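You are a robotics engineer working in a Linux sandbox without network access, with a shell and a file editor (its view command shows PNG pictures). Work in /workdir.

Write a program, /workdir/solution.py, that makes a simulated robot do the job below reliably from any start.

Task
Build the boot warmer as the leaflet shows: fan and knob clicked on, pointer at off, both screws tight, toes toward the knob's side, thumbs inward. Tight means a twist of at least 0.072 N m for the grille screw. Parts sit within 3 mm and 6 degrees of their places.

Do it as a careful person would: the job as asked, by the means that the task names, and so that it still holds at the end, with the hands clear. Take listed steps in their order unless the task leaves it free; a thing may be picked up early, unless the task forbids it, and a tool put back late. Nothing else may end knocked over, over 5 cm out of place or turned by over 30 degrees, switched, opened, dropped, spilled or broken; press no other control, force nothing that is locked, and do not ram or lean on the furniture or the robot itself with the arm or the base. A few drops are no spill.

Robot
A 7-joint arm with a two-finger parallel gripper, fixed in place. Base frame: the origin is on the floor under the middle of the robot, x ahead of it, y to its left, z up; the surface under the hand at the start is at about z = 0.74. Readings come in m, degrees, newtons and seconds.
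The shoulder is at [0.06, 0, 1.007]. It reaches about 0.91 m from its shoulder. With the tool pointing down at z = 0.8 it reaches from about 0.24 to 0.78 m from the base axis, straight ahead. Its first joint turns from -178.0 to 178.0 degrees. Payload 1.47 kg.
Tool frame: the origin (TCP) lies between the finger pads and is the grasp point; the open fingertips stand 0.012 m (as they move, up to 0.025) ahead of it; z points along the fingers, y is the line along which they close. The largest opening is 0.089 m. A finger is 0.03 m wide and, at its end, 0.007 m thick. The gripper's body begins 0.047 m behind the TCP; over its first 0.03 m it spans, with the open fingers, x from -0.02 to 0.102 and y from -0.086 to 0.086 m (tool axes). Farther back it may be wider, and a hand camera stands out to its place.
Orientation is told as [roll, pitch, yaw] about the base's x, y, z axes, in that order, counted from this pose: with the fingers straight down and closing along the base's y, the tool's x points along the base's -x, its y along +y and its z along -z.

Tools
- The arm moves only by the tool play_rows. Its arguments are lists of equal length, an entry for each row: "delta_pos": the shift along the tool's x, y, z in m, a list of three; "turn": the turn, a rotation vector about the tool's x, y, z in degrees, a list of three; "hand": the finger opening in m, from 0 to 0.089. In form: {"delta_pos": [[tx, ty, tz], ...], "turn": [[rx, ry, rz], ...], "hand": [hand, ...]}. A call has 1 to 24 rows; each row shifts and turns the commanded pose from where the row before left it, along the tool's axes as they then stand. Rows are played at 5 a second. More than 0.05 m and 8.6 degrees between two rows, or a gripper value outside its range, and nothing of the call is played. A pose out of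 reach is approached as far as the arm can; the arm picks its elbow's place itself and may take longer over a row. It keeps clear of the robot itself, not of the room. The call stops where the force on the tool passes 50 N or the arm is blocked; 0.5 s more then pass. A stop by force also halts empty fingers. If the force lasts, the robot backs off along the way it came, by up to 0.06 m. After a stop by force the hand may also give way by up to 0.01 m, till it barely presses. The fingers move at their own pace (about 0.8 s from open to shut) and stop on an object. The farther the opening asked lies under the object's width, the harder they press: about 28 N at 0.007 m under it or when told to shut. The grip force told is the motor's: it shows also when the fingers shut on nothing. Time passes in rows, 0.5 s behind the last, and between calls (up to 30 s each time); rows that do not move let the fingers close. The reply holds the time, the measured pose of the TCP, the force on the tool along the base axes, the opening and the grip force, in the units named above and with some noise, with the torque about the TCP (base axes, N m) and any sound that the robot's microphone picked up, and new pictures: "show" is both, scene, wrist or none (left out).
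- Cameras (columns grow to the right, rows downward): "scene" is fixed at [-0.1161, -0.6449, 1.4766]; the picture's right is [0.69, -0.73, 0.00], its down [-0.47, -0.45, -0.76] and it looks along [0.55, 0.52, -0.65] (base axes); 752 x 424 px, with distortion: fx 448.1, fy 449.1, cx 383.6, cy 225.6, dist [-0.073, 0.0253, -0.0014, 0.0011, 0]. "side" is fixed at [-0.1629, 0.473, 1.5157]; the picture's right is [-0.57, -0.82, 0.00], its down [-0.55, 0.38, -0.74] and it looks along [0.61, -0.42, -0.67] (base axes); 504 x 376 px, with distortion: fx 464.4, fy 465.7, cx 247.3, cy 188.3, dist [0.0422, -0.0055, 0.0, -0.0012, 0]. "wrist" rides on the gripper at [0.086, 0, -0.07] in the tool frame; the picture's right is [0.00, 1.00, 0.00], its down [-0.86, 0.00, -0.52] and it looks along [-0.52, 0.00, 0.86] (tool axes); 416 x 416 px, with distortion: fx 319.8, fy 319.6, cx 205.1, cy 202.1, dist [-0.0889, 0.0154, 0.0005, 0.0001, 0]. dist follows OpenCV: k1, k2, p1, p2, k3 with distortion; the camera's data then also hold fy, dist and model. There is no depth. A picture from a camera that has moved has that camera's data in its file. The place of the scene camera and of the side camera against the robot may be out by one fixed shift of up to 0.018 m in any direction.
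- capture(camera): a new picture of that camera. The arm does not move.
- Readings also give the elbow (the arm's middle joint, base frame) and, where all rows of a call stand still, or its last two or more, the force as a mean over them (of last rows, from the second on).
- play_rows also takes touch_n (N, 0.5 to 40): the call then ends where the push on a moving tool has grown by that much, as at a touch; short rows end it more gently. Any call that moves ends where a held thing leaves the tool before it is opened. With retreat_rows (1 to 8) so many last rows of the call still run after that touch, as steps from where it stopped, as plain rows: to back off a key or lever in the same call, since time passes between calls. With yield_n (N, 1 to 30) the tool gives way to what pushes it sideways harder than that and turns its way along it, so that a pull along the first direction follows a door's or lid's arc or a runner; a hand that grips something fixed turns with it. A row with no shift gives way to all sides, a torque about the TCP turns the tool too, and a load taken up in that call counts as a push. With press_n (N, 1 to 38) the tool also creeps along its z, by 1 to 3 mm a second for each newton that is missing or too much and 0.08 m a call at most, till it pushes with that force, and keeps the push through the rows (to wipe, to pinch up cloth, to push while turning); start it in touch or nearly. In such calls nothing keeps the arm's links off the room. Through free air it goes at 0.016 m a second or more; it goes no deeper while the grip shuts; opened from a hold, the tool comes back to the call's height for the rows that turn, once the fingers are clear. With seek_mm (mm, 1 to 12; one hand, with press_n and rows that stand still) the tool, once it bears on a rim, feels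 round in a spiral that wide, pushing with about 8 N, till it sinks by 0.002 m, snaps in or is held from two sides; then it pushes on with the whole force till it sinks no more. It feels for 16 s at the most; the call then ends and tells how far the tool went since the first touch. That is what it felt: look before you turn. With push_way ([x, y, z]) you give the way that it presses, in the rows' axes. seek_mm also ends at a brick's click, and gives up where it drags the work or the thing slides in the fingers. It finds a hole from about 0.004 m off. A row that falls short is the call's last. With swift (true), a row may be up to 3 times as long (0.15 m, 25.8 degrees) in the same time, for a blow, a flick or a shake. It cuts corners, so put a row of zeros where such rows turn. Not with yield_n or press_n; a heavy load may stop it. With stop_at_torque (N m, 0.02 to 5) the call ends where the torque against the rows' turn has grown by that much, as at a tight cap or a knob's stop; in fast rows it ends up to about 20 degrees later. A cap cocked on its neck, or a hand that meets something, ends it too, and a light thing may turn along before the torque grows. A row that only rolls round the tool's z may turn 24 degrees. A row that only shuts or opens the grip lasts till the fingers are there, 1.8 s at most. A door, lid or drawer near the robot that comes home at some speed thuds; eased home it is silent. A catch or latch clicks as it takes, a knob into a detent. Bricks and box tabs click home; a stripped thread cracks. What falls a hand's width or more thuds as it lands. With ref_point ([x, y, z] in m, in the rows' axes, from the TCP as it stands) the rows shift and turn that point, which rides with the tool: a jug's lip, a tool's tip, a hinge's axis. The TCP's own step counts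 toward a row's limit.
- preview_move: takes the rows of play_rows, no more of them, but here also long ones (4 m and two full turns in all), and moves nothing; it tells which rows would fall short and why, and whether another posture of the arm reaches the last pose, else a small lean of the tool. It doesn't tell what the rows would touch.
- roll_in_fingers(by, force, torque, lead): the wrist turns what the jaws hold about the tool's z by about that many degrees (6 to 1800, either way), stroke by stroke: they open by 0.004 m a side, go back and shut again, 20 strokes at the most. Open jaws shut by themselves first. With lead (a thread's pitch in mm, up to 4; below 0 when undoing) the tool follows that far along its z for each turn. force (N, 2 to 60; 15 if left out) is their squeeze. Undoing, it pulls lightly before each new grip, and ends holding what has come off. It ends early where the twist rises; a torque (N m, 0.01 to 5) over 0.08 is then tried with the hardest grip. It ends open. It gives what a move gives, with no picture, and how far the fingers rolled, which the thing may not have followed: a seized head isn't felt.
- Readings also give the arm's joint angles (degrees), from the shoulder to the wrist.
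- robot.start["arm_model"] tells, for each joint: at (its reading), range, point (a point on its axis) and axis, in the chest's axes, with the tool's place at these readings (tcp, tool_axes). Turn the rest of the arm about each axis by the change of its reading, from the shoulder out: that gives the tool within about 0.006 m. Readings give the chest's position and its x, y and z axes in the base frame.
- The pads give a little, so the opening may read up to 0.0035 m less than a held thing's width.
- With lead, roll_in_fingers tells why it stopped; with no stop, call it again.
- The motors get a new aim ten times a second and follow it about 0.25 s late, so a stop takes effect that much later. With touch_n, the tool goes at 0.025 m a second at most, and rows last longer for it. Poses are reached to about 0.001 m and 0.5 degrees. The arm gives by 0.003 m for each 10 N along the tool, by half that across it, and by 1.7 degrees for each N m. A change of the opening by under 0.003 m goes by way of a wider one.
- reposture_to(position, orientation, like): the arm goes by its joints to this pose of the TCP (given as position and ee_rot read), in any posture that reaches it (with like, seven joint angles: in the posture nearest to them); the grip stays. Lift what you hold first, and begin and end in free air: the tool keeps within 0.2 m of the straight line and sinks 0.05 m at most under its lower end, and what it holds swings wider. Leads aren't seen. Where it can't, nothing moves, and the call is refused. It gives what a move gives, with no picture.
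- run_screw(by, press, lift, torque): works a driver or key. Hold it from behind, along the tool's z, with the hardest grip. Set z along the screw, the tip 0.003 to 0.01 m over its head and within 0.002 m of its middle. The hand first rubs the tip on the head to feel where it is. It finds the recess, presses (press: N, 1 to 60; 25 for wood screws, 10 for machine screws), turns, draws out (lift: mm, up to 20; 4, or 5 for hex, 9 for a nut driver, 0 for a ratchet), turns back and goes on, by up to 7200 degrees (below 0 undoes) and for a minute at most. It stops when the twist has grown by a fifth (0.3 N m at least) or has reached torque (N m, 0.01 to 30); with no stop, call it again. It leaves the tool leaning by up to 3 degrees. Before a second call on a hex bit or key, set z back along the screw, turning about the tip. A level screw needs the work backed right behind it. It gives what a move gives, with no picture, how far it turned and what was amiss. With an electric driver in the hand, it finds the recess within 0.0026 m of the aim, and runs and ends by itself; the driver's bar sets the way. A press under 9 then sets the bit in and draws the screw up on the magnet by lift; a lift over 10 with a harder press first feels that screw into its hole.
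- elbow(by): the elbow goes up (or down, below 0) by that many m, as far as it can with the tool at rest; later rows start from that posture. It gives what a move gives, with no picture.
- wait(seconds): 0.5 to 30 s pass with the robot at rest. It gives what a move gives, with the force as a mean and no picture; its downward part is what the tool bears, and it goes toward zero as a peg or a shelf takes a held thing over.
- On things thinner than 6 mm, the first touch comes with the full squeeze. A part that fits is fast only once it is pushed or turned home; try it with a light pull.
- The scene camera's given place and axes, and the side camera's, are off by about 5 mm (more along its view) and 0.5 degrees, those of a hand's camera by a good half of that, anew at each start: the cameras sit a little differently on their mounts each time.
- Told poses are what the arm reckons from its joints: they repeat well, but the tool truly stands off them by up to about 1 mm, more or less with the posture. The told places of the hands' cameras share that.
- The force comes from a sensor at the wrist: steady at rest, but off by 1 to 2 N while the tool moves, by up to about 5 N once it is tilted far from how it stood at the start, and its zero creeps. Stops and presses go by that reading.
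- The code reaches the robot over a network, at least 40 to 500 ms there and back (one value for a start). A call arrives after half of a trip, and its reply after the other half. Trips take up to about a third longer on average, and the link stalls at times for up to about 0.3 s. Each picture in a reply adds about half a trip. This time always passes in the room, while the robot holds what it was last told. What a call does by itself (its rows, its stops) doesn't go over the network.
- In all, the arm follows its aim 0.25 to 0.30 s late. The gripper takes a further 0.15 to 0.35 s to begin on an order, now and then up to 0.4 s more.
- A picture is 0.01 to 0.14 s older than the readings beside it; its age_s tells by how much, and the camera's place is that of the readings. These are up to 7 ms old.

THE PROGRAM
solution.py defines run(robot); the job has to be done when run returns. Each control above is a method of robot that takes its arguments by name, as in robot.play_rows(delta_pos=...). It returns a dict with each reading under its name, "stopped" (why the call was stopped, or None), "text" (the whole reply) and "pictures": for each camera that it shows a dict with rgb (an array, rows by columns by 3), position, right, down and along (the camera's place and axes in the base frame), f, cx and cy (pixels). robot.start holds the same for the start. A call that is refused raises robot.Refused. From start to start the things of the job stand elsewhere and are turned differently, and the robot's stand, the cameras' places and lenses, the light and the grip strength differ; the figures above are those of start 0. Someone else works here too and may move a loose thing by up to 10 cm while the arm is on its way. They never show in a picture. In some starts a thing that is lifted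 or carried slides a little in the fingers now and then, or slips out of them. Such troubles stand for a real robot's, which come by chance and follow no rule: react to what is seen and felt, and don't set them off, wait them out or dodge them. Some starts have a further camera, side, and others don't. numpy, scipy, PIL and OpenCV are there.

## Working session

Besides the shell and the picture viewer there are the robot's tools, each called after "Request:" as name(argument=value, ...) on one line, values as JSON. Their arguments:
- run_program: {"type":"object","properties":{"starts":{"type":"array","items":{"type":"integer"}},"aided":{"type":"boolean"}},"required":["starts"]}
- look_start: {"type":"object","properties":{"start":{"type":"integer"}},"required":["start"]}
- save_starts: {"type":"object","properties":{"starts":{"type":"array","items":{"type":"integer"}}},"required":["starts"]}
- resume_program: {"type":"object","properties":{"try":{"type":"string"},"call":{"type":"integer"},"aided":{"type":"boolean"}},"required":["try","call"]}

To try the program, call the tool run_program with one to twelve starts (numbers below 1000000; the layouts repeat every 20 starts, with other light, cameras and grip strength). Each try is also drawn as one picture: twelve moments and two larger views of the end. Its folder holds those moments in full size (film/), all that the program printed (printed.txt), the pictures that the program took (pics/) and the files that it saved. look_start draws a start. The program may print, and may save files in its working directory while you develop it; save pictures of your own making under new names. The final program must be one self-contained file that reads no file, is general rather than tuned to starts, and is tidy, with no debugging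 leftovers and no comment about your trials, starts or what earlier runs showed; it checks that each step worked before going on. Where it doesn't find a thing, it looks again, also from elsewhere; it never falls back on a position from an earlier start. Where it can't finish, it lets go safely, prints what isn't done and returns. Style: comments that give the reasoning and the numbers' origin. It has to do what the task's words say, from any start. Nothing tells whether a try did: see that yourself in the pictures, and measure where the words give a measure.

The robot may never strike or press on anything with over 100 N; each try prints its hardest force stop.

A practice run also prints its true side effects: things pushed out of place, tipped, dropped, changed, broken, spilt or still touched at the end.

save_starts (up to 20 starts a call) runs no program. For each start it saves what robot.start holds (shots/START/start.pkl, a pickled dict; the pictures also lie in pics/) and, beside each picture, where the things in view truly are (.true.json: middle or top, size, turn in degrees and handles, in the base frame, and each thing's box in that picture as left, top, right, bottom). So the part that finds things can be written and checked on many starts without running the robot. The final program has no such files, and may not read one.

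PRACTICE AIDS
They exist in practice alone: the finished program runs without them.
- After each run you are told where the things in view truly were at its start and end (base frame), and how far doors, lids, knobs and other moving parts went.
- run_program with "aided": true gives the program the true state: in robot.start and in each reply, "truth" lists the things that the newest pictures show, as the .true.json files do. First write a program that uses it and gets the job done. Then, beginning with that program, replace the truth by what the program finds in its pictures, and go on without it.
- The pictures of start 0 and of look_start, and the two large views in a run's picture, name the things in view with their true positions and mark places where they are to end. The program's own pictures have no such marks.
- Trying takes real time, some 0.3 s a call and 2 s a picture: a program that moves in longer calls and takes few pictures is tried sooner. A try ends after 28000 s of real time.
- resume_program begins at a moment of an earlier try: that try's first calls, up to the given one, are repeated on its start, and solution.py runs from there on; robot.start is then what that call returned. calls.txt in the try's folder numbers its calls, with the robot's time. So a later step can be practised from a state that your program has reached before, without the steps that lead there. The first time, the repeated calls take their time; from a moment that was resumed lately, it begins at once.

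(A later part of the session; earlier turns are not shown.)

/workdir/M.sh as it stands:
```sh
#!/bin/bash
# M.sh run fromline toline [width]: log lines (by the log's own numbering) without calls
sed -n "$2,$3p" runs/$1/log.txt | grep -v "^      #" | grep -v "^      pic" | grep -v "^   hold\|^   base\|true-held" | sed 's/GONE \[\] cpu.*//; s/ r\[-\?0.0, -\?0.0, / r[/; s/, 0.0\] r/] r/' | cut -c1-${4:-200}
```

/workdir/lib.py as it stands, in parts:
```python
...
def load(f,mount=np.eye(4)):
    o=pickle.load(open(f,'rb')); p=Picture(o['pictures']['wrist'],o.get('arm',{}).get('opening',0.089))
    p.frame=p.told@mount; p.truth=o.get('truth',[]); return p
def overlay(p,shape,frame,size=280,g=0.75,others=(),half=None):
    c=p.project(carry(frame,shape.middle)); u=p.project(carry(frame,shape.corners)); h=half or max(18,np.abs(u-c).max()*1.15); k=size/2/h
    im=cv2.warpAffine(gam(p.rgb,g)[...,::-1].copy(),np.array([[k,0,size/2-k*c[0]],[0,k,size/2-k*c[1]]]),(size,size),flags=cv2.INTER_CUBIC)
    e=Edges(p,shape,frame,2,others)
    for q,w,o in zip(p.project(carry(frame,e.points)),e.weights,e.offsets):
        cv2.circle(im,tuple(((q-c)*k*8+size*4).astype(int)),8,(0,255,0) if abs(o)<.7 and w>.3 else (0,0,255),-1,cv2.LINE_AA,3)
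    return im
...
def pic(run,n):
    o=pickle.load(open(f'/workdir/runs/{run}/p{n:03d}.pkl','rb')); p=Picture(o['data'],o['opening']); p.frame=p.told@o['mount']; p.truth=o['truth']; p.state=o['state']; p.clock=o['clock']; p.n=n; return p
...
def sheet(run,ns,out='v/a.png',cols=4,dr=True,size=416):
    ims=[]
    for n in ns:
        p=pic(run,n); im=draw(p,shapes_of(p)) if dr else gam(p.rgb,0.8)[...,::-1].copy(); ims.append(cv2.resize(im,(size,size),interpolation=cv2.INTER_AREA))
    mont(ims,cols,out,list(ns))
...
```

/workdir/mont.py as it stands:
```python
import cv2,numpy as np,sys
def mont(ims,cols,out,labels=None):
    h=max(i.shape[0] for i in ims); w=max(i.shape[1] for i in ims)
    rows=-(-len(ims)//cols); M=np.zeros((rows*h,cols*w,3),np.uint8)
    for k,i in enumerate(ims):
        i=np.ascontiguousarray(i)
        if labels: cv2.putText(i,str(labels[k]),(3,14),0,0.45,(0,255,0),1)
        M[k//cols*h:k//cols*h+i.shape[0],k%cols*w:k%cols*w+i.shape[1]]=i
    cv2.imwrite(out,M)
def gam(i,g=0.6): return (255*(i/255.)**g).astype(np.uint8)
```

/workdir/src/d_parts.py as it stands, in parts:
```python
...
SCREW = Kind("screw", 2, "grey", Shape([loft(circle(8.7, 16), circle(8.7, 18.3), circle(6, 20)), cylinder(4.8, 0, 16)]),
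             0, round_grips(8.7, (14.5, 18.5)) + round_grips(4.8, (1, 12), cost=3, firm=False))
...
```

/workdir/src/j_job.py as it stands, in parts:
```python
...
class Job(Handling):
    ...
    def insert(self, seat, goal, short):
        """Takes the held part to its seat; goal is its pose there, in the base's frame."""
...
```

```bash
cd /workdir && grep -n "\] drag" runs/036_start25/log.txt | head -3; awk 'NR>=895 && NR<=925' runs/036_start25/log.txt | cut -c1-230; for r in 26 29 30; do echo == $r; grep -n ">>>\|====\|DROPPED" runs/036_start$r/log.txt | grep -v "slipped out\|DROPPED\|fitted" | cut -c1-100; done
```

```text
849:[1210] drag
990:[1427] drag
1016:[1498] drag
      picture 186
      #720 play2  t1302 p[0.6424, -0.3952, 0.8821] [0.0, 0.1, -114.4] F[0.3, -0.2, -1.6] Tz0.0 op88.4/0.2 q7 -100 
      #721 repo  t1307 p[0.6377, -0.4025, 0.883] [0.0, 0.0, 45.6] F[0.3, -0.4, -0.4] Tz0.0 op88.4/0.2 q7 99 
      #722 play3  t1308 p[0.6371, -0.4025, 0.8291] [0.1, 0.0, 45.6] F[0.3, -0.3, -0.7] Tz-0.01 op88.4/0.1 q7 98 
      picture 187
   examine screw p185-187 0.50 [641, -400, 744] lean 83 down [-0.88, -0.45, -0.12] TRUE ([1, 0, -1], 81) cpu 6
      #724 play2  t1316 p[0.6371, -0.4027, 0.8823] [0.1, 0.0, 45.6] F[-0.2, 0.0, -0.9] Tz0.0 op88.4/0.2 q7 98 
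      #725 play3  t1317 p[0.6376, -0.4025, 0.8828] [0.0, 0.0, 45.6] F[0.1, -0.5, -0.8] Tz0.0 op88.4/0.2 q7 98 
      #726 repo  t1320 p[0.5691, -0.2358, 0.883] [-0.2, 0.1, 155.2] F[0.0, -0.5, -1.1] Tz0.0 op88.4/0.1 q7 -0 
      #727 play2  t1321 p[0.5692, -0.2358, 0.8797] [-0.3, 0.0, 155.1] F[-0.1, -0.5, -0.7] Tz0.0 op88.4/0.0 q7 -0 
      picture 188
      #729 play1  t1322 p[0.569, -0.2358, 0.8823] [-0.3, 0.1, 155.1] F[-0.3, -0.3, -0.7] Tz0.01 op88.4/0.1 q7 -0 
      #730 repo  t1325 p[0.5664, -0.2293, 0.8828] [0.0, 0.1, -105.0] F[0.4, -0.3, -0.4] Tz0.0 op88.4/0.0 q7 -99 
      #731 play2  t1326 p[0.5664, -0.2293, 0.8793] [0.0, 0.1, -105.0] F[0.1, -0.3, -0.7] Tz0.01 op88.4/0.1 q7 -99 
      picture 189
      #733 play1  t1328 p[0.5664, -0.2293, 0.8829] [0.1, 0.0, -105.0] F[0.0, -0.5, -0.6] Tz0.0 op88.4/0.0 q7 -99 
      #734 repo  t1333 p[0.5626, -0.2377, 0.8826] [0.0, 0.0, 55.3] F[-0.2, -0.3, -0.9] Tz0.0 op88.4/0.2 q7 99 
      #735 play2  t1334 p[0.5627, -0.2377, 0.8798] [0.0, 0.0, 55.3] F[-0.1, -0.4, -0.6] Tz0.0 op88.4/0.0 q7 99 
      picture 190
   examine screw p188-190 0.01 [565, -234, 802] lean 90 down [-0.94, -0.35, 0.01] TRUE None cpu 1
      #737 play1  t1337 p[0.5625, -0.2375, 0.8822] [-0.1, 0.0, 55.3] F[0.0, -0.4, -0.6] Tz-0.01 op88.4/0.1 q7 99 
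      #738 play3  t1338 p[0.5624, -0.2375, 0.8821] [0.0, 0.0, 55.3] F[0.0, -0.5, -0.6] Tz0.0 op88.4/0.0 q7 99 
      #739 repo  t1341 p[0.4252, -0.3881, 0.883] [-0.1, 0.0, 133.4] F[0.2, -0.2, -0.7] Tz0.0 op88.4/0.0 q7 -0 
      #740 play3  t1342 p[0.4246, -0.3879, 0.8374] [0.0, -0.1, 133.3] F[0.1, -0.6, -0.6] Tz0.0 op88.4/0.1 q7 -0 
      picture 191
      #742 play2  t1344 p[0.4247, -0.3872, 0.8821] [0.0, 0.0, 133.3] F[-0.1, -0.4, -0.6] Tz0.0 op88.4/0.1 q7 -0 
      #743 repo  t1347 p[0.4248, -0.3805, 0.8821] [-0.1, 0.0, -126.5] F[-0.2, -0.3, -0.6] Tz0.01 op88.4/0.1 q7 -99 
      #744 play3  t1348 p[0.4244, -0.3806, 0.8375] [-0.1, 0.0, -126.6] F[-0.1, -0.1, -0.9] Tz0.01 op88.4/0.1 q7 -100 
      picture 192
      #746 play2  t1350 p[0.4245, -0.3806, 0.8826] [-0.1, 0.0, -126.6] F[0.3, -0.2, -0.9] Tz-0.01 op88.4/0.0 q7 -100 
      #747 repo  t1354 p[0.4178, -0.3864, 0.8824] [-0.1, 0.0, 33.3] F[-0.3, -0.3, -0.4] Tz0.0 op88.4/0.0 q7 100 
== 26
57:[84] ==== call 54 fit_part ['fan wheel']
207:[295] ==== call 157 fit_part ['filter pad']
346:[463] ==== call 252 fit_part ['grille']
441:[627] ==== call 318 fit_part ['screw']
554:[790] ==== call 401 fit_part ['screw']
559:[790 #401] >>> setback: no way was found to take the screw
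565:[790 #401] >>> setback: no way was found to take the screw
571:[790 #401] >>> setback: no way was found to take the screw
577:[790 #401] >>> setback: no way was found to take the screw
578:[790 #401] >>> FAILED screw
580:[790] ==== call 401 _drv []
684:[983] ==== call 486 tidy []
690:[988] ==== call 490 fit_part ['knob']
784:[1126] ==== call 557 fit_part ['scent pod']
881:[1260] ==== call 625 fit_part ['scent pod']
978:[1393] ==== call 693 fit_part ['boot tube']
1071:[1525] ==== call 757 fit_part ['boot tube']
1215:[1735] ==== call 858 fit_part ['drip collar']
1314:[1881] ==== call 927 fit_part ['drip collar']
1501:[2181] ==== call 1063 fit_part ['boot nozzle']
1647:[2382] ==== call 1176 fit_part ['boot nozzle']
1839:[2699] ==== call 1311 fit_part ['glove tube']
2118:[3047 #1501] >>> setback: the glove tube did not go in
2191:[3145] ==== call 1553 fit_part ['glove tube']
2332:[3359] ==== call 1655 fit_part ['glove nozzle']
2431:[3511] ==== call 1724 fit_part ['glove nozzle']
== 29
57:[65] ==== call 54 fit_part ['fan wheel']
150:[191] ==== call 118 fit_part ['filter pad']
243:[296] ==== call 182 fit_part ['grille']
338:[431] ==== call 248 fit_part ['screw']
462:[582] ==== call 343 fit_part ['screw']
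617:[966 #467] >>> setback: no way was found to fit the screw
789:[1366 #606] >>> setback: no way was found to fit the screw
961:[1731 #745] >>> setback: no way was found to fit the screw
1133:[2169 #884] >>> setback: no way was found to fit the screw
1134:[2169 #884] >>> FAILED screw
1151:[2206] ==== call 898 _drv []
1236:[2318 #965] >>> setback: the screwdriver did not come straight
1277:[2365] ==== call 1002 tidy []
1283:[2368] ==== call 1006 fit_part ['knob']
1376:[2496] ==== call 1074 fit_part ['scent pod']
1473:[2612] ==== call 1142 fit_part ['scent pod']
1566:[2733] ==== call 1206 fit_part ['boot tube']
1659:[2859] ==== call 1270 fit_part ['boot tube']
1795:[3051] ==== call 1364 fit_part ['drip collar']
1950:[3274] ==== call 1473 fit_part ['drip collar']
2052:[3422] ==== call 1542 fit_part ['boot nozzle']
2152:[3539] ==== call 1611 fit_part ['boot nozzle']
2167:[3557 #1621] >>> setback: the fingers did not close on the boot nozzle as they should
2230:[3663 #1671] >>> setback: the glove tube was not where it had been
2436:[3985] ==== call 1821 fit_part ['glove tube']
2575:[4148] ==== call 1921 fit_part ['glove tube']
2741:[4396] ==== call 2040 fit_part ['glove nozzle']
2869:[4550] ==== call 2129 fit_part ['glove nozzle']
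== 30
57:[82] ==== call 54 fit_part ['fan wheel']
150:[237] ==== call 118 fit_part ['filter pad']
243:[365] ==== call 182 fit_part ['grille']
338:[529] ==== call 248 fit_part ['screw']
553:[824] ==== call 418 fit_part ['screw']
600:[879 #462] >>> setback: no screw was found
658:[967 #514] >>> setback: no screw was found
713:[1044 #561] >>> setback: no screw was found
772:[1124 #615] >>> setback: no screw was found
773:[1124 #615] >>> FAILED screw
776:[1127] ==== call 616 _drv []
881:[1288] ==== call 702 tidy []
887:[1294] ==== call 706 fit_part ['knob']
901:[1311 #716] >>> setback: the fingers did not close on the knob as they should
1098:[1660] ==== call 866 fit_part ['scent pod']
1195:[1792] ==== call 934 fit_part ['scent pod']
```

```bash
cd /workdir && awk 'NR>=849 && NR<=862' runs/036_start25/log.txt | cut -c1-260; echo; ./M.sh 036_start26 441 578; echo; ./M.sh 036_start29 338 560; echo; ./M.sh 036_start30 338 700
```

```text
[1210] drag
      #680 play3  t1219 p[0.84, 0.2217, 0.9014] [0.0, 60.0, -175.8] F[-1.7, -1.5, -1.7] Tz0.18 op0.0/20.6 q7 102 
      #681 repo  t1222 p[0.4635, 0.1142, 1.1067] [-0.1, 0.1, -164.0] F[0.3, -0.4, -0.4] Tz-0.01 op0.0/20.3 q7 0 
      #682 repo  t1224 p[0.4083, -0.2346, 1.107] [0.0, -0.3, 145.9] F[0.2, -0.3, -0.5] Tz-0.01 op0.0/19.9 q7 0 
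      #683 repo  t1229 p[0.6336, -0.3892, 0.8944] [-0.1, 0.0, -60.1] F[0.0, -0.2, -0.8] Tz-0.01 op0.0/20.3 q7 -154 
      #684 play4  t1231 p[0.6336, -0.3886, 0.7868] [-0.1, 0.1, -60.1] F[0.3, -0.3, -0.7] Tz0.0 op0.0/19.9 q7 -153 
      #685 play11 T2 t1234 p[0.6345, -0.3886, 0.7726] [-0.1, 0.1, -60.1] F[-0.1, 0.0, 0.2] Tz0.0 op0.0/20.5 q7 -153 ["stopped in row 10: the force on the tool changed by as much as was asked; the commanded pose now lies on the row's line, as far along as the t
      #686 play9 T10 t1236 p[0.6141, -0.3541, 0.7721] [-0.1, 0.0, -60.1] F[0.2, 0.0, -0.2] Tz-0.01 op0.0/20.1 q7 -151 
      #687 play2  t1237 p[0.6147, -0.354, 0.7917] [-0.1, 0.0, -60.1] F[0.3, -0.4, -0.6] Tz-0.01 op0.0/20.8 q7 -151 
      #688 play3  t1239 p[0.6141, -0.3543, 0.8932] [-0.1, 0.1, -60.1] F[0.0, -0.5, -1.1] Tz-0.01 op0.0/20.6 q7 -151 
      #689 play3  t1241 p[0.6139, -0.3542, 0.894] [-0.1, 0.0, -60.1] F[0.2, -0.1, -0.6] Tz0.0 op88.4/0.0 q7 -151 
      #690 repo  t1245 p[0.6197, -0.3854, 0.883] [-0.1, -0.1, 145.3] F[0.3, -0.3, -0.7] Tz0.0 op88.4/0.2 q7 -1 
      #691 play3  t1247 p[0.6444, -0.402, 0.8238] [-0.1, -0.3, 145.4] F[0.3, -0.4, -1.1] Tz0.0 op88.4/0.1 q7 -1 
      picture 179

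[627] ==== call 318 fit_part ['screw']
[627] take screw (400.0,-386.1,740.0;0.0) cost 1.1 w 9 gap 6.0 tilt 0 skew 0.0 tips [0.0, 6.0, 13.5] short 0
   review ['screwdriver 0.65 1.7mm 1d', 'screw 0.71 6.5mm 0d', 'screw 0.48 6.6mm 0d'] 
   review ['screw 0.64 0.5mm 0d', 'screw 0.59 1.7mm 0d'] 
   DROPPED screw
[656 #334] >>> setback: the screw slipped out of the fingers
[656] recover
[656] look_around
   review ['boot nozzle 0.84 1.3mm 1d'] 
   review ['boot nozzle 0.81 1.3mm 1d', 'glove tube 0.82 0.3mm 1d'] 
   review ['screwdriver 0.53 1.5mm 1d', 'scent pod 0.73 0.5mm 1d'] 
   sightings screw p75-77 ['0.53 [707, -211, 764]', '0.52 [711, -250, 758]'] cpu 4
   examine screw p78-80 0.44 [717, -228, 744] lean 83 down [-0.98, 0.16, -0.12] TRUE None cpu 5
   examine screw p81-83 0.51 [716, -264, 744] lean 83 down [-0.98, 0.16, -0.12] TRUE None cpu 7
[739] take screw (309.5,-318.1,740.0;0.0) cost 1.1 w 9 gap 6.0 tilt 0 skew 0.0 tips [0.0, 6.0, 13.5] short 0
   review ['screwdriver 0.79 2.0mm 1d', 'scent pod 0.79 0.7mm 1d', 'screw 0.69 0.8mm 0d'] 
   review ['screwdriver 0.76 0.2mm 0d', 'scent pod 0.78 0.4mm 0d', 'screw 0.67 0.8mm 0d'] 
   mouth [0.3, -0.2, 0.0]
   enter True at -1.8 [[-1.2, -0.4], [0.3, -0.2], [-0.0, 0.4]] [0.1, -0.7]
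   press True left -1.0 short 0
   sitting screw 0.0 pics 1 p89 cpu 0.2 ([-0.2, -0.3, -0.3], 0, 0)
[790 #401] >>> fitted screw
[790] ==== call 401 fit_part ['screw']
[790] stand_up
[790] clear_way
[790] shift
[790] drag
[790 #401] >>> setback: no way was found to take the screw
[790] recover
[790] stand_up
[790] clear_way
[790] shift
[790] drag
[790 #401] >>> setback: no way was found to take the screw
[790] recover
[790] stand_up
[790] clear_way
[790] shift
[790] drag
[790 #401] >>> setback: no way was found to take the screw
[790] recover
[790] stand_up
[790] clear_way
[790] shift
[790] drag
[790 #401] >>> setback: no way was found to take the screw
[790 #401] >>> FAILED screw

[431] ==== call 248 fit_part ['screw']
[431] take screw (487.1,-355.1,740.0;0.0) cost 1.1 w 9 gap 6.0 tilt 0 skew 0.0 tips [0.0, 6.0, 13.5] short 0
   review ['wooden block 0.78 0.5mm 0d', 'screw 0.62 2.0mm 0d', 'screw 0.51 2.3mm 0d'] 
   review ['wooden block 0.71 0.1mm 0d', 'screw 0.67 0.6mm 0d', 'screw 0.68 0.9mm 0d'] 
   DROPPED screw
[455 #264] >>> setback: the screw slipped out of the fingers
[455] recover
[455] look_around
   review ['scent pod 0.81 0.9mm 1d'] 
   review ['scent pod 0.77 0.7mm 0d'] 
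   review [] 
   sightings screw p66-68 ['0.63 [280, 125, 760]', '0.61 [277, 132, 757]'] cpu 3
   examine screw p69-71 0.00 [278, 125, 760] lean 83 down [-0.98, 0.16, -0.12] TRUE None cpu 1
   examine screw p72-74 0.00 [267, 48, 748] lean 49 down [0.72, -0.24, -0.66] TRUE None cpu 1
   examine screw p75-77 0.54 [664, -133, 744] lean 83 down [0.45, 0.88, -0.12] TRUE ([0, 0, -1], 81) cpu 8
[543] take screw (517.4,-308.7,740.0;0.0) cost 1.1 w 9 gap 6.0 tilt 0 skew 0.0 tips [0.0, 6.0, 13.5] short 0
   review ['wooden block 0.65 0.2mm 0d', 'screw 0.68 0.8mm 0d'] 
   review ['wooden block 0.63 0.1mm 0d', 'screw 0.60 0.7mm 0d', 'screw 0.42 2.1mm 4d'] 
   mouth [0.1, 1.2, 0.0]
   enter True at -2.1 [[0.4, -0.9], [0.2, 0.7], [-0.0, 0.3]] [-0.7, -0.7]
   press True left -1.5 short 0
   sitting screw 0.0 pics 1 p83 cpu 0.1 None
[582 #343] >>> fitted screw
[582] ==== call 343 fit_part ['screw']
[582] stand_up
[582] clear_way
[582] shift
[582] drag
   examine screw p84-86 0.57 [664, -133, 744] lean 83 down [0.45, 0.88, -0.12] TRUE ([0, 0, -1], 81) cpu 5
[644] stand_up
[644] clear_way
[644] shift
[644] drag
   examine screw p87-89 0.59 [664, -133, 744] lean 83 down [0.45, 0.88, -0.12] TRUE ([0, 0, -1], 81) cpu 7
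[711] stand_up
[711] clear_way
[711] shift
[711] drag
   examine screw p90-92 0.52 [663, -133, 744] lean 83 down [0.88, 0.45, -0.12] TRUE ([1, 0, -1], 81) cpu 6
[779] stand_up
[779] clear_way
[779] shift
[779] drag

[529] ==== call 248 fit_part ['screw']
[529] take screw (649.8,27.4,740.0;0.0) cost 1.1 w 9 gap 6.0 tilt 0 skew 0.0 tips [-3.0, 5.2, 13.5] short 0
   review ['glove nozzle 0.77 1.0mm 2d', 'wooden block 0.76 1.8mm 0d', 'screw 0.72 2.4mm 0d'] 
   review ['glove nozzle 0.73 0.6mm 0d', 'screw 0.59 0.3mm 0d'] 
   DROPPED screw
[560 #264] >>> setback: the screw slipped out of the fingers
[560] recover
[560] look_around
   review [] 
   review [] 
   review ['screwdriver 0.71 0.5mm 0d'] 
   sightings screw p66-68 ['0.70 [209, 261, 763]', '0.66 [203, 260, 757]'] cpu 4
   examine screw p69-71 0.07 [215, 244, 763] lean 130 down [-0.74, 0.18, 0.65] TRUE None cpu 2
   examine screw p72-74 0.02 [379, 64, 745] lean 54 down [-0.42, 0.69, -0.59] TRUE None cpu 1
   examine screw p75-77 0.04 [311, 133, 745] lean 98 down [-0.7, -0.7, 0.15] TRUE None cpu 1
   examine screw p78-80 0.00 [282, 165, 748] lean 49 down [0.72, -0.24, -0.66] TRUE None cpu 2
[682] look_everywhere
   REFUSED reposture_to it found no way there; nothing moved
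   REFUSED reposture_to it found no way there; nothing moved
   sightings screw p81-92 ['0.49 [578, 742, 744]', '0.45 [569, 734, 758]'] cpu 7
   examine screw  0.00 [578, 742, 744] lean 83 down [-0.98, 0.16, -0.12] TRUE None cpu 0
   examine screw p93-94 0.00 [563, 729, 766] lean 0 down [-0.0, -0.0, -1.0] TRUE None cpu 0
[753] take screw (525.7,168.0,740.0;0.0) cost 1.1 w 9 gap 6.0 tilt 0 skew 0.0 tips [-3.0, 5.2, 13.5] short 0
   review ['screwdriver 0.67 1.0mm 0d', 'scent pod 0.62 1.4mm 1d', 'screw 0.65 3.1mm 0d'] 
   review ['screwdriver 0.67 0.2mm 0d', 'screw 0.71 1.1mm 0d'] 
   mouth [-0.6, 0.6, 0.0]
   enter True at -3.2 [[0.7, -0.2], [-0.5, -0.4], [-0.1, -0.0]] [0.4, 0.4]
   press False left 6.6 short 0
   enter True at -2.8 [[-0.0, -0.4], [0.3, 0.5], [0.2, -0.3]] [-0.5, -0.1]
   press True left 0.9 short 0
   sitting screw 0.0 pics 2 p102 cpu 0.5 ([0.8, -0.7, -0.3], 0, 0)
[824 #418] >>> fitted screw
[824] ==== call 418 fit_part ['screw']
[824] look_everywhere
   sightings screw p103-116 ['0.00 [616, 64, 757]', '0.00 [588, 92, 757]'] cpu 8
[879 #462] >>> setback: no screw was found
[879] recover
[879] look_everywhere
   REFUSED reposture_to it found no way there; nothing moved
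   sightings screw p117-129 ['0.49 [475, 641, 752]', '0.38 [472, 638, 757]'] cpu 5
   examine screw p130-132 0.00 [475, 641, 752] lean 83 down [-0.98, 0.16, -0.12] TRUE None cpu 2
[967 #514] >>> setback: no screw was found
[967] recover
[972] look_everywhere
   REFUSED reposture_to it found no way there; nothing moved
```

```bash
cd /workdir && cat > t11.py <<'E'
from lib import *
ims=[];lab=[]
for run,n in [('036_start26',80),('036_start26',83),('036_start25',71),('036_start25',160),('036_start25',123),('036_start29',77),('036_start30',71)]:
    e=pickle.load(open(f'runs/{run}/ex{n:03d}.p','rb'))
    for k in e['ns']:
        p=pic(run,k); ims.append(overlay(p,SCREW.shape,e['after'],200,half=32)); lab.append(f'{run[-2:]}:{k}')
mont(ims,6,'v/a.png',lab)
E
python3 t11.py; python3 - <<'E'
import sys; sys.path.insert(0,'/workdir')
from lib import *
sheet('036_start30',[65,66,67,68]+list(range(81,93)),'v/b.png',4,False,416)
E
```

```text
(no output)
```

View /workdir/v/a.png

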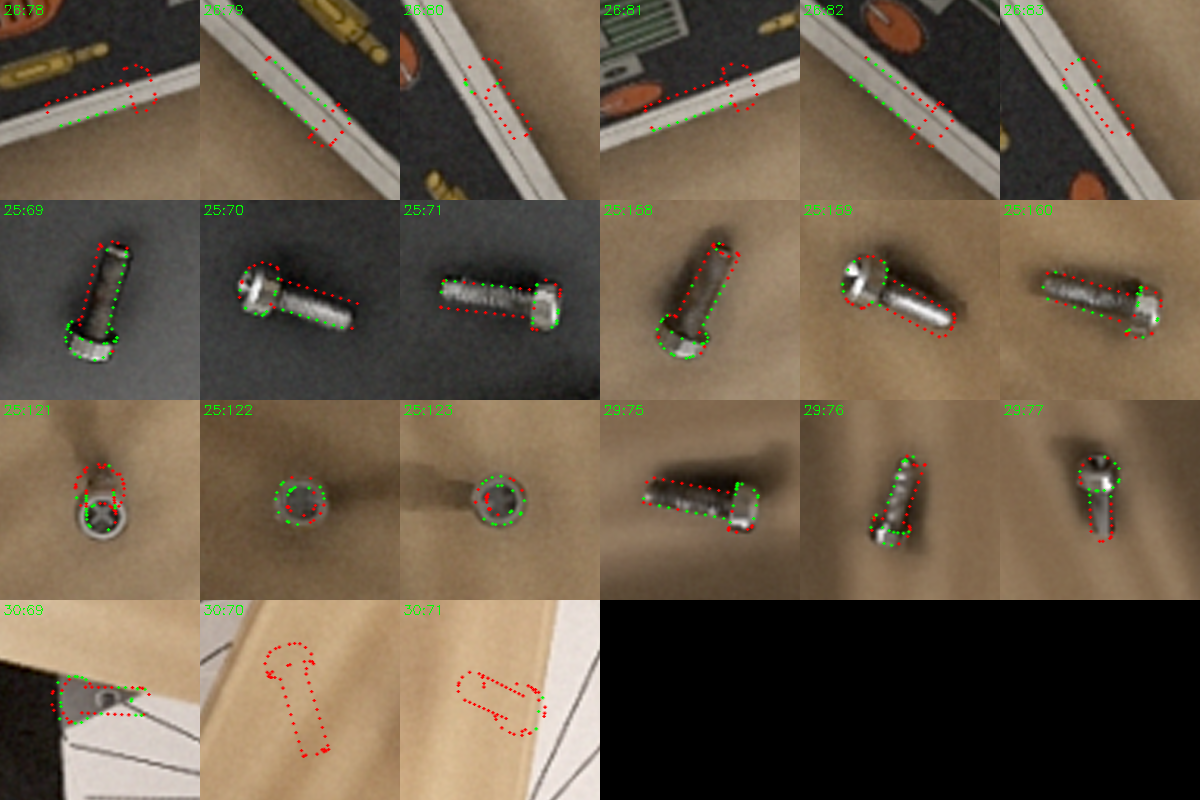

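View /workdir/v/b.png

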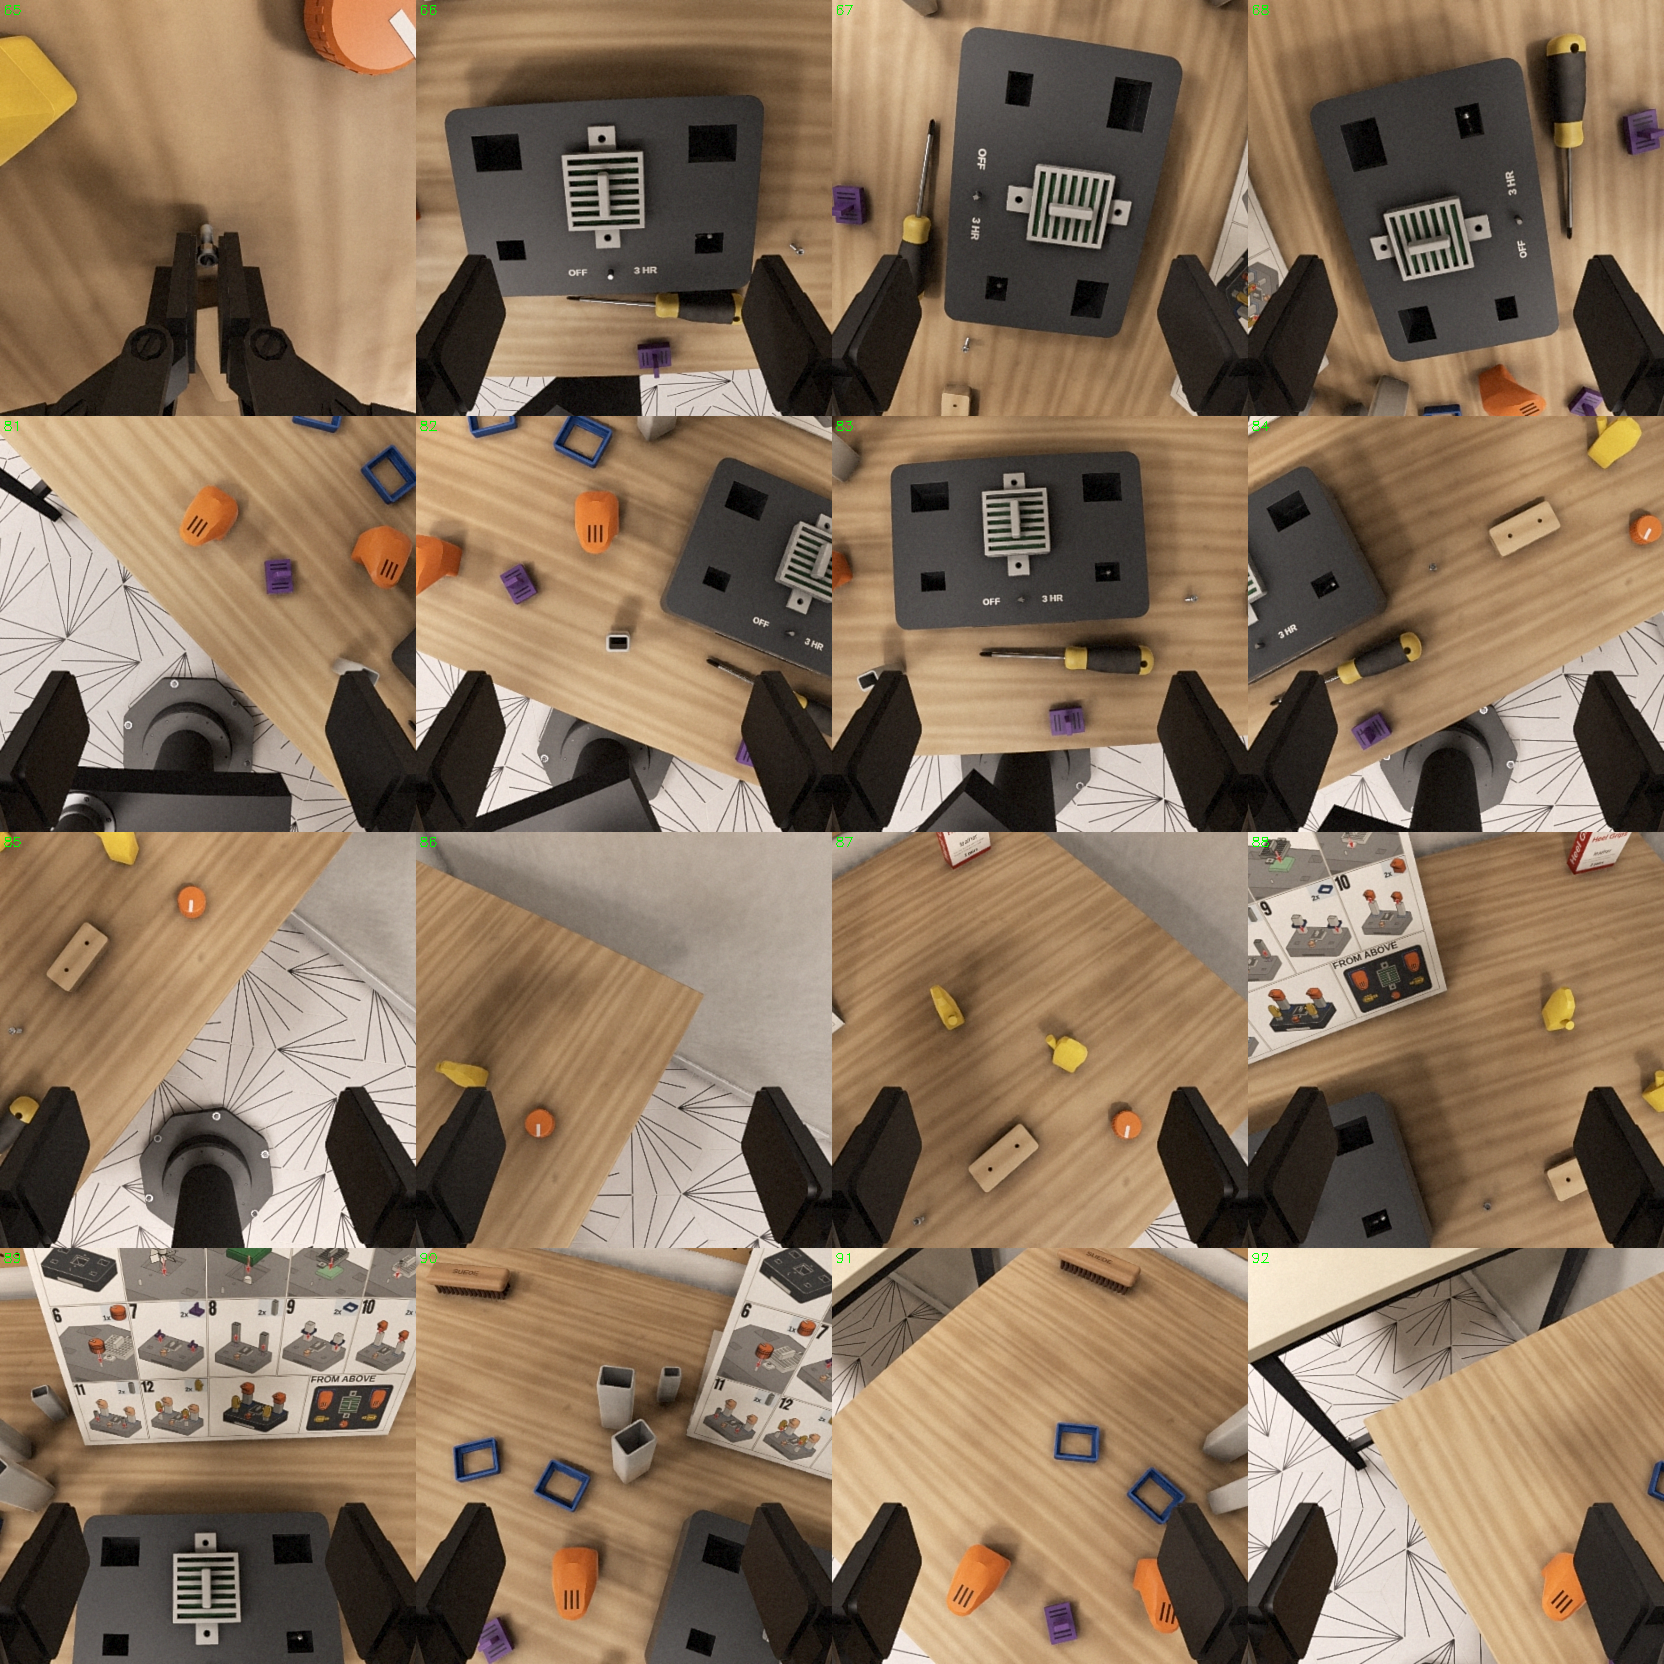

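```bash
cd /workdir && for r in 25 26 29 30; do echo == $r; grep -n -A14 "\] drag" runs/036_start$r/log.txt | grep "examine" | grep -v screw\ | cut -c1-170; done; ./M.sh 036_start25 2190 2411 | grep -v "review\|recover"; echo; ./M.sh 036_start25 3263 3580 | grep -v "review\|recover"; echo;  ./M.sh 036_start30 887 1300 | grep -v "review\|recover"
```

```text
== 25
== 26
== 29
== 30
[3618] ==== call 1747 fit_part ['boot tube']
[3618] stand_up
[3618] clear_way
[3618] shift
[3618] drag
   examine boot tube p397-399 0.82 [462, 73, 755] lean 90 down [-0.0, 1.0, -0.0] TRUE ([1, 1, 0], 90) cpu 18
[3681] stand_up
[3681] take boot tube (517.3,68.9,755.0;85.4) cost 17.8 w 40 gap 7.8 tilt 45 skew -12 tips [0.0, -1.1, 70.9] short 0 lean 90>0 endtilt 45
[3721 #1772] >>> setback: the fingers met something on their way to the boot tube
   examine boot tube p402-404 0.87 [466, 74, 755] lean 90 down [-0.0, 1.0, -0.0] TRUE ([1, 0, 0], 90) cpu 18
[3740] stand_up
[3740] take boot tube (520.6,69.7,755.0;85.8) cost 18.7 w 40 gap 7.8 tilt 45 skew -12 tips [0.0, -1.1, 70.9] short 0 lean 90>0 endtilt 45
[3780 #1791] >>> setback: the fingers met something on their way to the boot tube
   examine boot tube p407-409 0.87 [473, 74, 755] lean 90 down [-0.0, 1.0, -0.0] TRUE ([1, 0, 0], 90) cpu 18
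[3798] stand_up
[3798] take boot tube (528.0,71.3,755.0;87.1) cost 19.0 w 40 gap 7.8 tilt 45 skew -12 tips [0.0, -1.1, 70.9] short 0 lean 90>0 endtilt 45
   DROPPED boot tube
[3850 #1818] >>> setback: the boot tube slipped out of the fingers
[3850] look_around
   sightings drip collar p413-415 ['0.72 [369, 383, 746]', '0.72 [369, 383, 746]'] cpu 8
   examine drip collar p416-418 0.84 [369, 383, 746] lean 0 down [-0.0, -0.0, -1.0] TRUE ([1, 1, 0], 0) cpu 19
   sightings boot tube p413-415 ['0.89 [420, 226, 755]', '0.65 [419, 228, 763]'] cpu 7
   examine boot tube p419-421 0.87 [420, 226, 755] lean 90 down [-0.0, 1.0, -0.0] TRUE ([1, 0, 0], 90) cpu 18
[3940] stand_up
[3940] take boot tube (466.3,255.5,755.0;122.8) cost 12.6 w 40 gap 6.0 tilt 25 skew 0 tips [-0.0, 3.7, 43.5] short 0 lean 90>0 endtilt 65
[3975] set_down
   examine boot tube p426-428 0.66 [491, 350, 795] lean 0 down [-0.0, -0.0, -1.0] TRUE ([1, 0, 0], 180) cpu 15
[4008] take boot tube (491.0,349.8,740.0;39.1) cost 1.6 w 40 gap 6.0 tilt 0 skew 0.0 tips [-0.0, -0.0, 62.5] short 0
   enter True at -3.0 [[1.3, 0.5], [-0.5, -0.3], [-0.1, 0.7]] [0.4, -0.1]
   press True left 0.0 short 0
   sitting boot tube 0.0 pics 1 p434 cpu 0.3 ([1.3, -0.7, -0.0], 0, 180)
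[4064 #1909] >>> fitted boot tube

[5341] ==== call 2533 fit_part ['glove nozzle']
[5341] take glove nozzle (543.1,-635.4,740.0;-37.6) cost 10.8 w 26 gap 6.0 tilt 25 skew 0.0 tips [-6.1, -0.0, 9.3] short 0
   DROPPED glove nozzle
[5371 #2549] >>> setback: the glove nozzle slipped out of the fingers
[5371] look_around
[5380 #2555] >>> setback: no free way was found
[5381] take glove nozzle (580.6,-490.9,740.0;-23.5) cost 10.0 w 26 gap 6.0 tilt 25 skew 0.0 tips [-6.1, 0.0, 9.3] short 0
   mouth [0.5, 0.3, 0.0]
   enter True at -2.0 [[0.8, -0.4], [-0.5, 0.2], [0.9, -0.2]] [-1.1, 0.4]
   press True left 0.6 short 0
   sitting glove nozzle 0.0 pics 1 p589 cpu 0.4 ([0.7, 0.8, -0.0], 0, 0)
[5427 #2587] >>> fitted glove nozzle
[5427] ==== call 2587 fit_part ['glove nozzle']
[5427] look_everywhere
   REFUSED reposture_to it found no way there; nothing moved
   sightings glove nozzle p590-602 ['0.86 [447, -37, 805]', '0.79 [447, -37, 813]'] cpu 12
   examine glove nozzle p603-605 0.77 [447, -38, 805] lean 99 down [-0.0, -0.99, 0.16] TRUE ([1, 0, 0], 99) cpu 35
[5499] stand_up
[5499] clear_way
[5499] shift
[5499] take glove nozzle (414.9,-52.9,810.9;103.3) cost 14.3 w 52 gap 3.0 tilt 15 skew 0 tips [7.2, -3.2, 39.5] short 0 lean 99>99 endtilt 15
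   DROPPED glove nozzle
[5551 #2654] >>> setback: the glove nozzle slipped out of the fingers
[5551] look_around
   sightings glove nozzle p609-611 [] cpu 0
[5570] look_everywhere
   sightings glove nozzle p612-625 [] cpu 1
[5614] look_everywhere
   sightings glove nozzle p626-639 [] cpu 1
[5659 #2752] >>> setback: no glove nozzle was found
[5659] look_everywhere
   REFUSED reposture_to it found no way there; nothing moved
   sightings glove nozzle p640-652 [] cpu 1
[5705 #2793] >>> setback: no glove nozzle was found

[1294] ==== call 706 fit_part ['knob']
[1294] take knob (651.5,-63.3,740.0;-8.4) cost 1.2 w 32 gap 6.0 tilt 0 skew 0.0 tips [0.0, 0.0, 5.5] short 0
[1311 #716] >>> setback: the fingers did not close on the knob as they should
   examine knob p182-184 0.90 [650, -10, 751] lean 1 down [0.01, -0.02, -1.0] TRUE ([0, -1, -1], 0) cpu 11
[1348] take knob (649.8,-9.7,740.9;-17.3) cost 1.2 w 32 gap 6.0 tilt 0 skew 0.0 tips [0.1, -0.1, 4.0] short 0
   DROPPED knob
[1378 #746] >>> setback: the knob slipped out of the fingers
[1378] look_around
   sightings knob p188-190 ['0.89 [615, -46, 750]', '0.89 [614, -46, 750]'] cpu 6
   examine knob p191-193 0.78 [615, -46, 750] lean 180 down [-0.0, 0.0, 1.0] TRUE ([0, 0, 0], 180) cpu 12
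[1440] stand_up
[1440] take knob (614.7,-45.8,760.0;-7.8) cost 13.9 w 32 gap 6.0 tilt 63 skew 0 tips [-0.0, -4.7, 4.0] short 3 lean 180>75 endtilt 42
[1483] set_down
   examine knob p198-200 0.86 [604, -47, 756] lean 90 down [-0.99, -0.16, -0.0] TRUE ([1, 0, -1], 90) cpu 13
[1523] stand_up
[1523] take knob (599.6,-37.9,755.8;26.3) cost 7.2 w 32 gap 6.0 tilt 17 skew 0 tips [-4.1, 0.0, 13.6] short 0 lean 90>15 endtilt 60
[1562] set_down
   examine knob p205-207 0.79 [601, -39, 750] lean 0 down [-0.0, -0.0, -1.0] TRUE ([1, 0, 0], 0) cpu 13
[1602] take knob (600.9,-38.6,740.0;164.5) cost 1.2 w 32 gap 6.0 tilt 0 skew 0.0 tips [0.0, 0.0, 5.5] short 0
   enter True at -1.7 [[0.2, -0.0], [0.1, 0.3], [0.4, 0.5]] [-0.1, -0.2]
   press True left 0.4 short 0
   sitting knob 0.0 pics 1 p213 cpu 0.1 None
[1660 #866] >>> fitted knob
[1660] ==== call 866 fit_part ['scent pod']
[1660] take scent pod (316.0,183.7,740.0;138.6) cost 2.0 w 6 gap 6.0 tilt 0 skew 0.0 tips [0.0, -0.0, 21.0] short 12
   DROPPED scent pod
[1689 #882] >>> setback: the scent pod slipped out of the fingers
[1689] look_around
   sightings scent pod p217-219 ['0.64 [350, 288, 758]', '0.57 [350, 289, 766]'] cpu 4
   examine scent pod p220-222 0.60 [350, 289, 758] lean 0 down [-0.0, -0.0, -1.0] TRUE ([1, -1, 0], 0) cpu 9
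[1744] take scent pod (133.4,487.7,740.0;96.8) cost 2.0 w 6 gap 6.0 tilt 0 skew 0.0 tips [0.0, -0.0, 21.0] short 12
   enter True at -1.4 [[0.6, -0.2], [-0.3, 0.0], [-0.3, 0.1]] [0.6, 0.0]
   press True left 12.4 short 12
   sitting scent pod 0.0 pics 1 p228 cpu 0.1 ([1.8, -0.2, 0.0], 0, 0)
[1792 #934] >>> fitted scent pod
[1792] ==== call 934 fit_part ['scent pod']
[1792] take scent pod (350.2,288.7,740.0;126.1) cost 2.0 w 6 gap 6.0 tilt 0 skew 0.0 tips [0.0, 0.0, 21.0] short 12
Traceback (most recent call last):
  File "solution.py", line 2471, in run
    try: _run(_R(robot))
         ~~~~^^^^^^^^^^^
  File "solution.py", line 2379, in run
    job.build()
    ~~~~~~~~~^^
  File "solution.py", line 2501, in _build
    try: self.attempt(self.fit_part,seat,times=4); print('fitted',seat.kind.name)
         ~~~~~~~~~~~~^^^^^^^^^^^^^^^^^^^^^^^^^^^^
  File "solution.py", line 2430, in g
    r=fn(self,*a,**k)
  File "solution.py", line 1983, in attempt
    return step(*arguments)
  File "solution.py", line 2044, in fit_part
    self.bring(seat)
    ~~~~~~~~~~^^^^^^
  File "solution.py", line 2068, in bring
    self.take(way)
    ~~~~~~~~~^^^^^
  File "solution.py", line 2477, in _tk
    _take(self,way)
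    ~~~~~^^^^^^^^^^
  File "solution.py", line 2430, in g
    r=fn(self,*a,**k)
  File "solution.py", line 1830, in take
    self.first_sight = Tracing(picture, thing.kind.shape, picture.tool @ self.hold), self.hold
                       ~~~~~~~^^^^^^^^^^^^^^^^^^^^^^^^^^^^^^^^^^^^^^^^^^^^^^^^^^^^^
  File "solution.py", line 428, in __init__
    self.points, beside = (carry(inverse(picture.tool), picture.eye + depths * picture.rays(at))
    ^^^^^^^^^^^^^^^^^^^
  File "solution.py", line 428, in <genexpr>
    self.points, beside = (carry(inverse(picture.tool), picture.eye + depths * picture.rays(at))
                                                                               ~~~~~~~~~~~~^^^^
  File "solution.py", line 263, in rays
    flat = cv2.undistortPoints(flat, np.eye(3), self.dist).reshape(-1, 2)
           ~~~~~~~~~~~~~~~~~~~^^^^^^^^^^^^^^^^^^^^^^^^^^^^
cv2.error: OpenCV(4.12.0) /io/opencv/modules/calib3d/src/undistort.dispatch.cpp:347: error: (-215:Assertion failed) CV_IS_MAT(_src) && CV_IS_MAT(_dst) && (_src->rows == 1 || _src->cols == 1) && (_dst-
```

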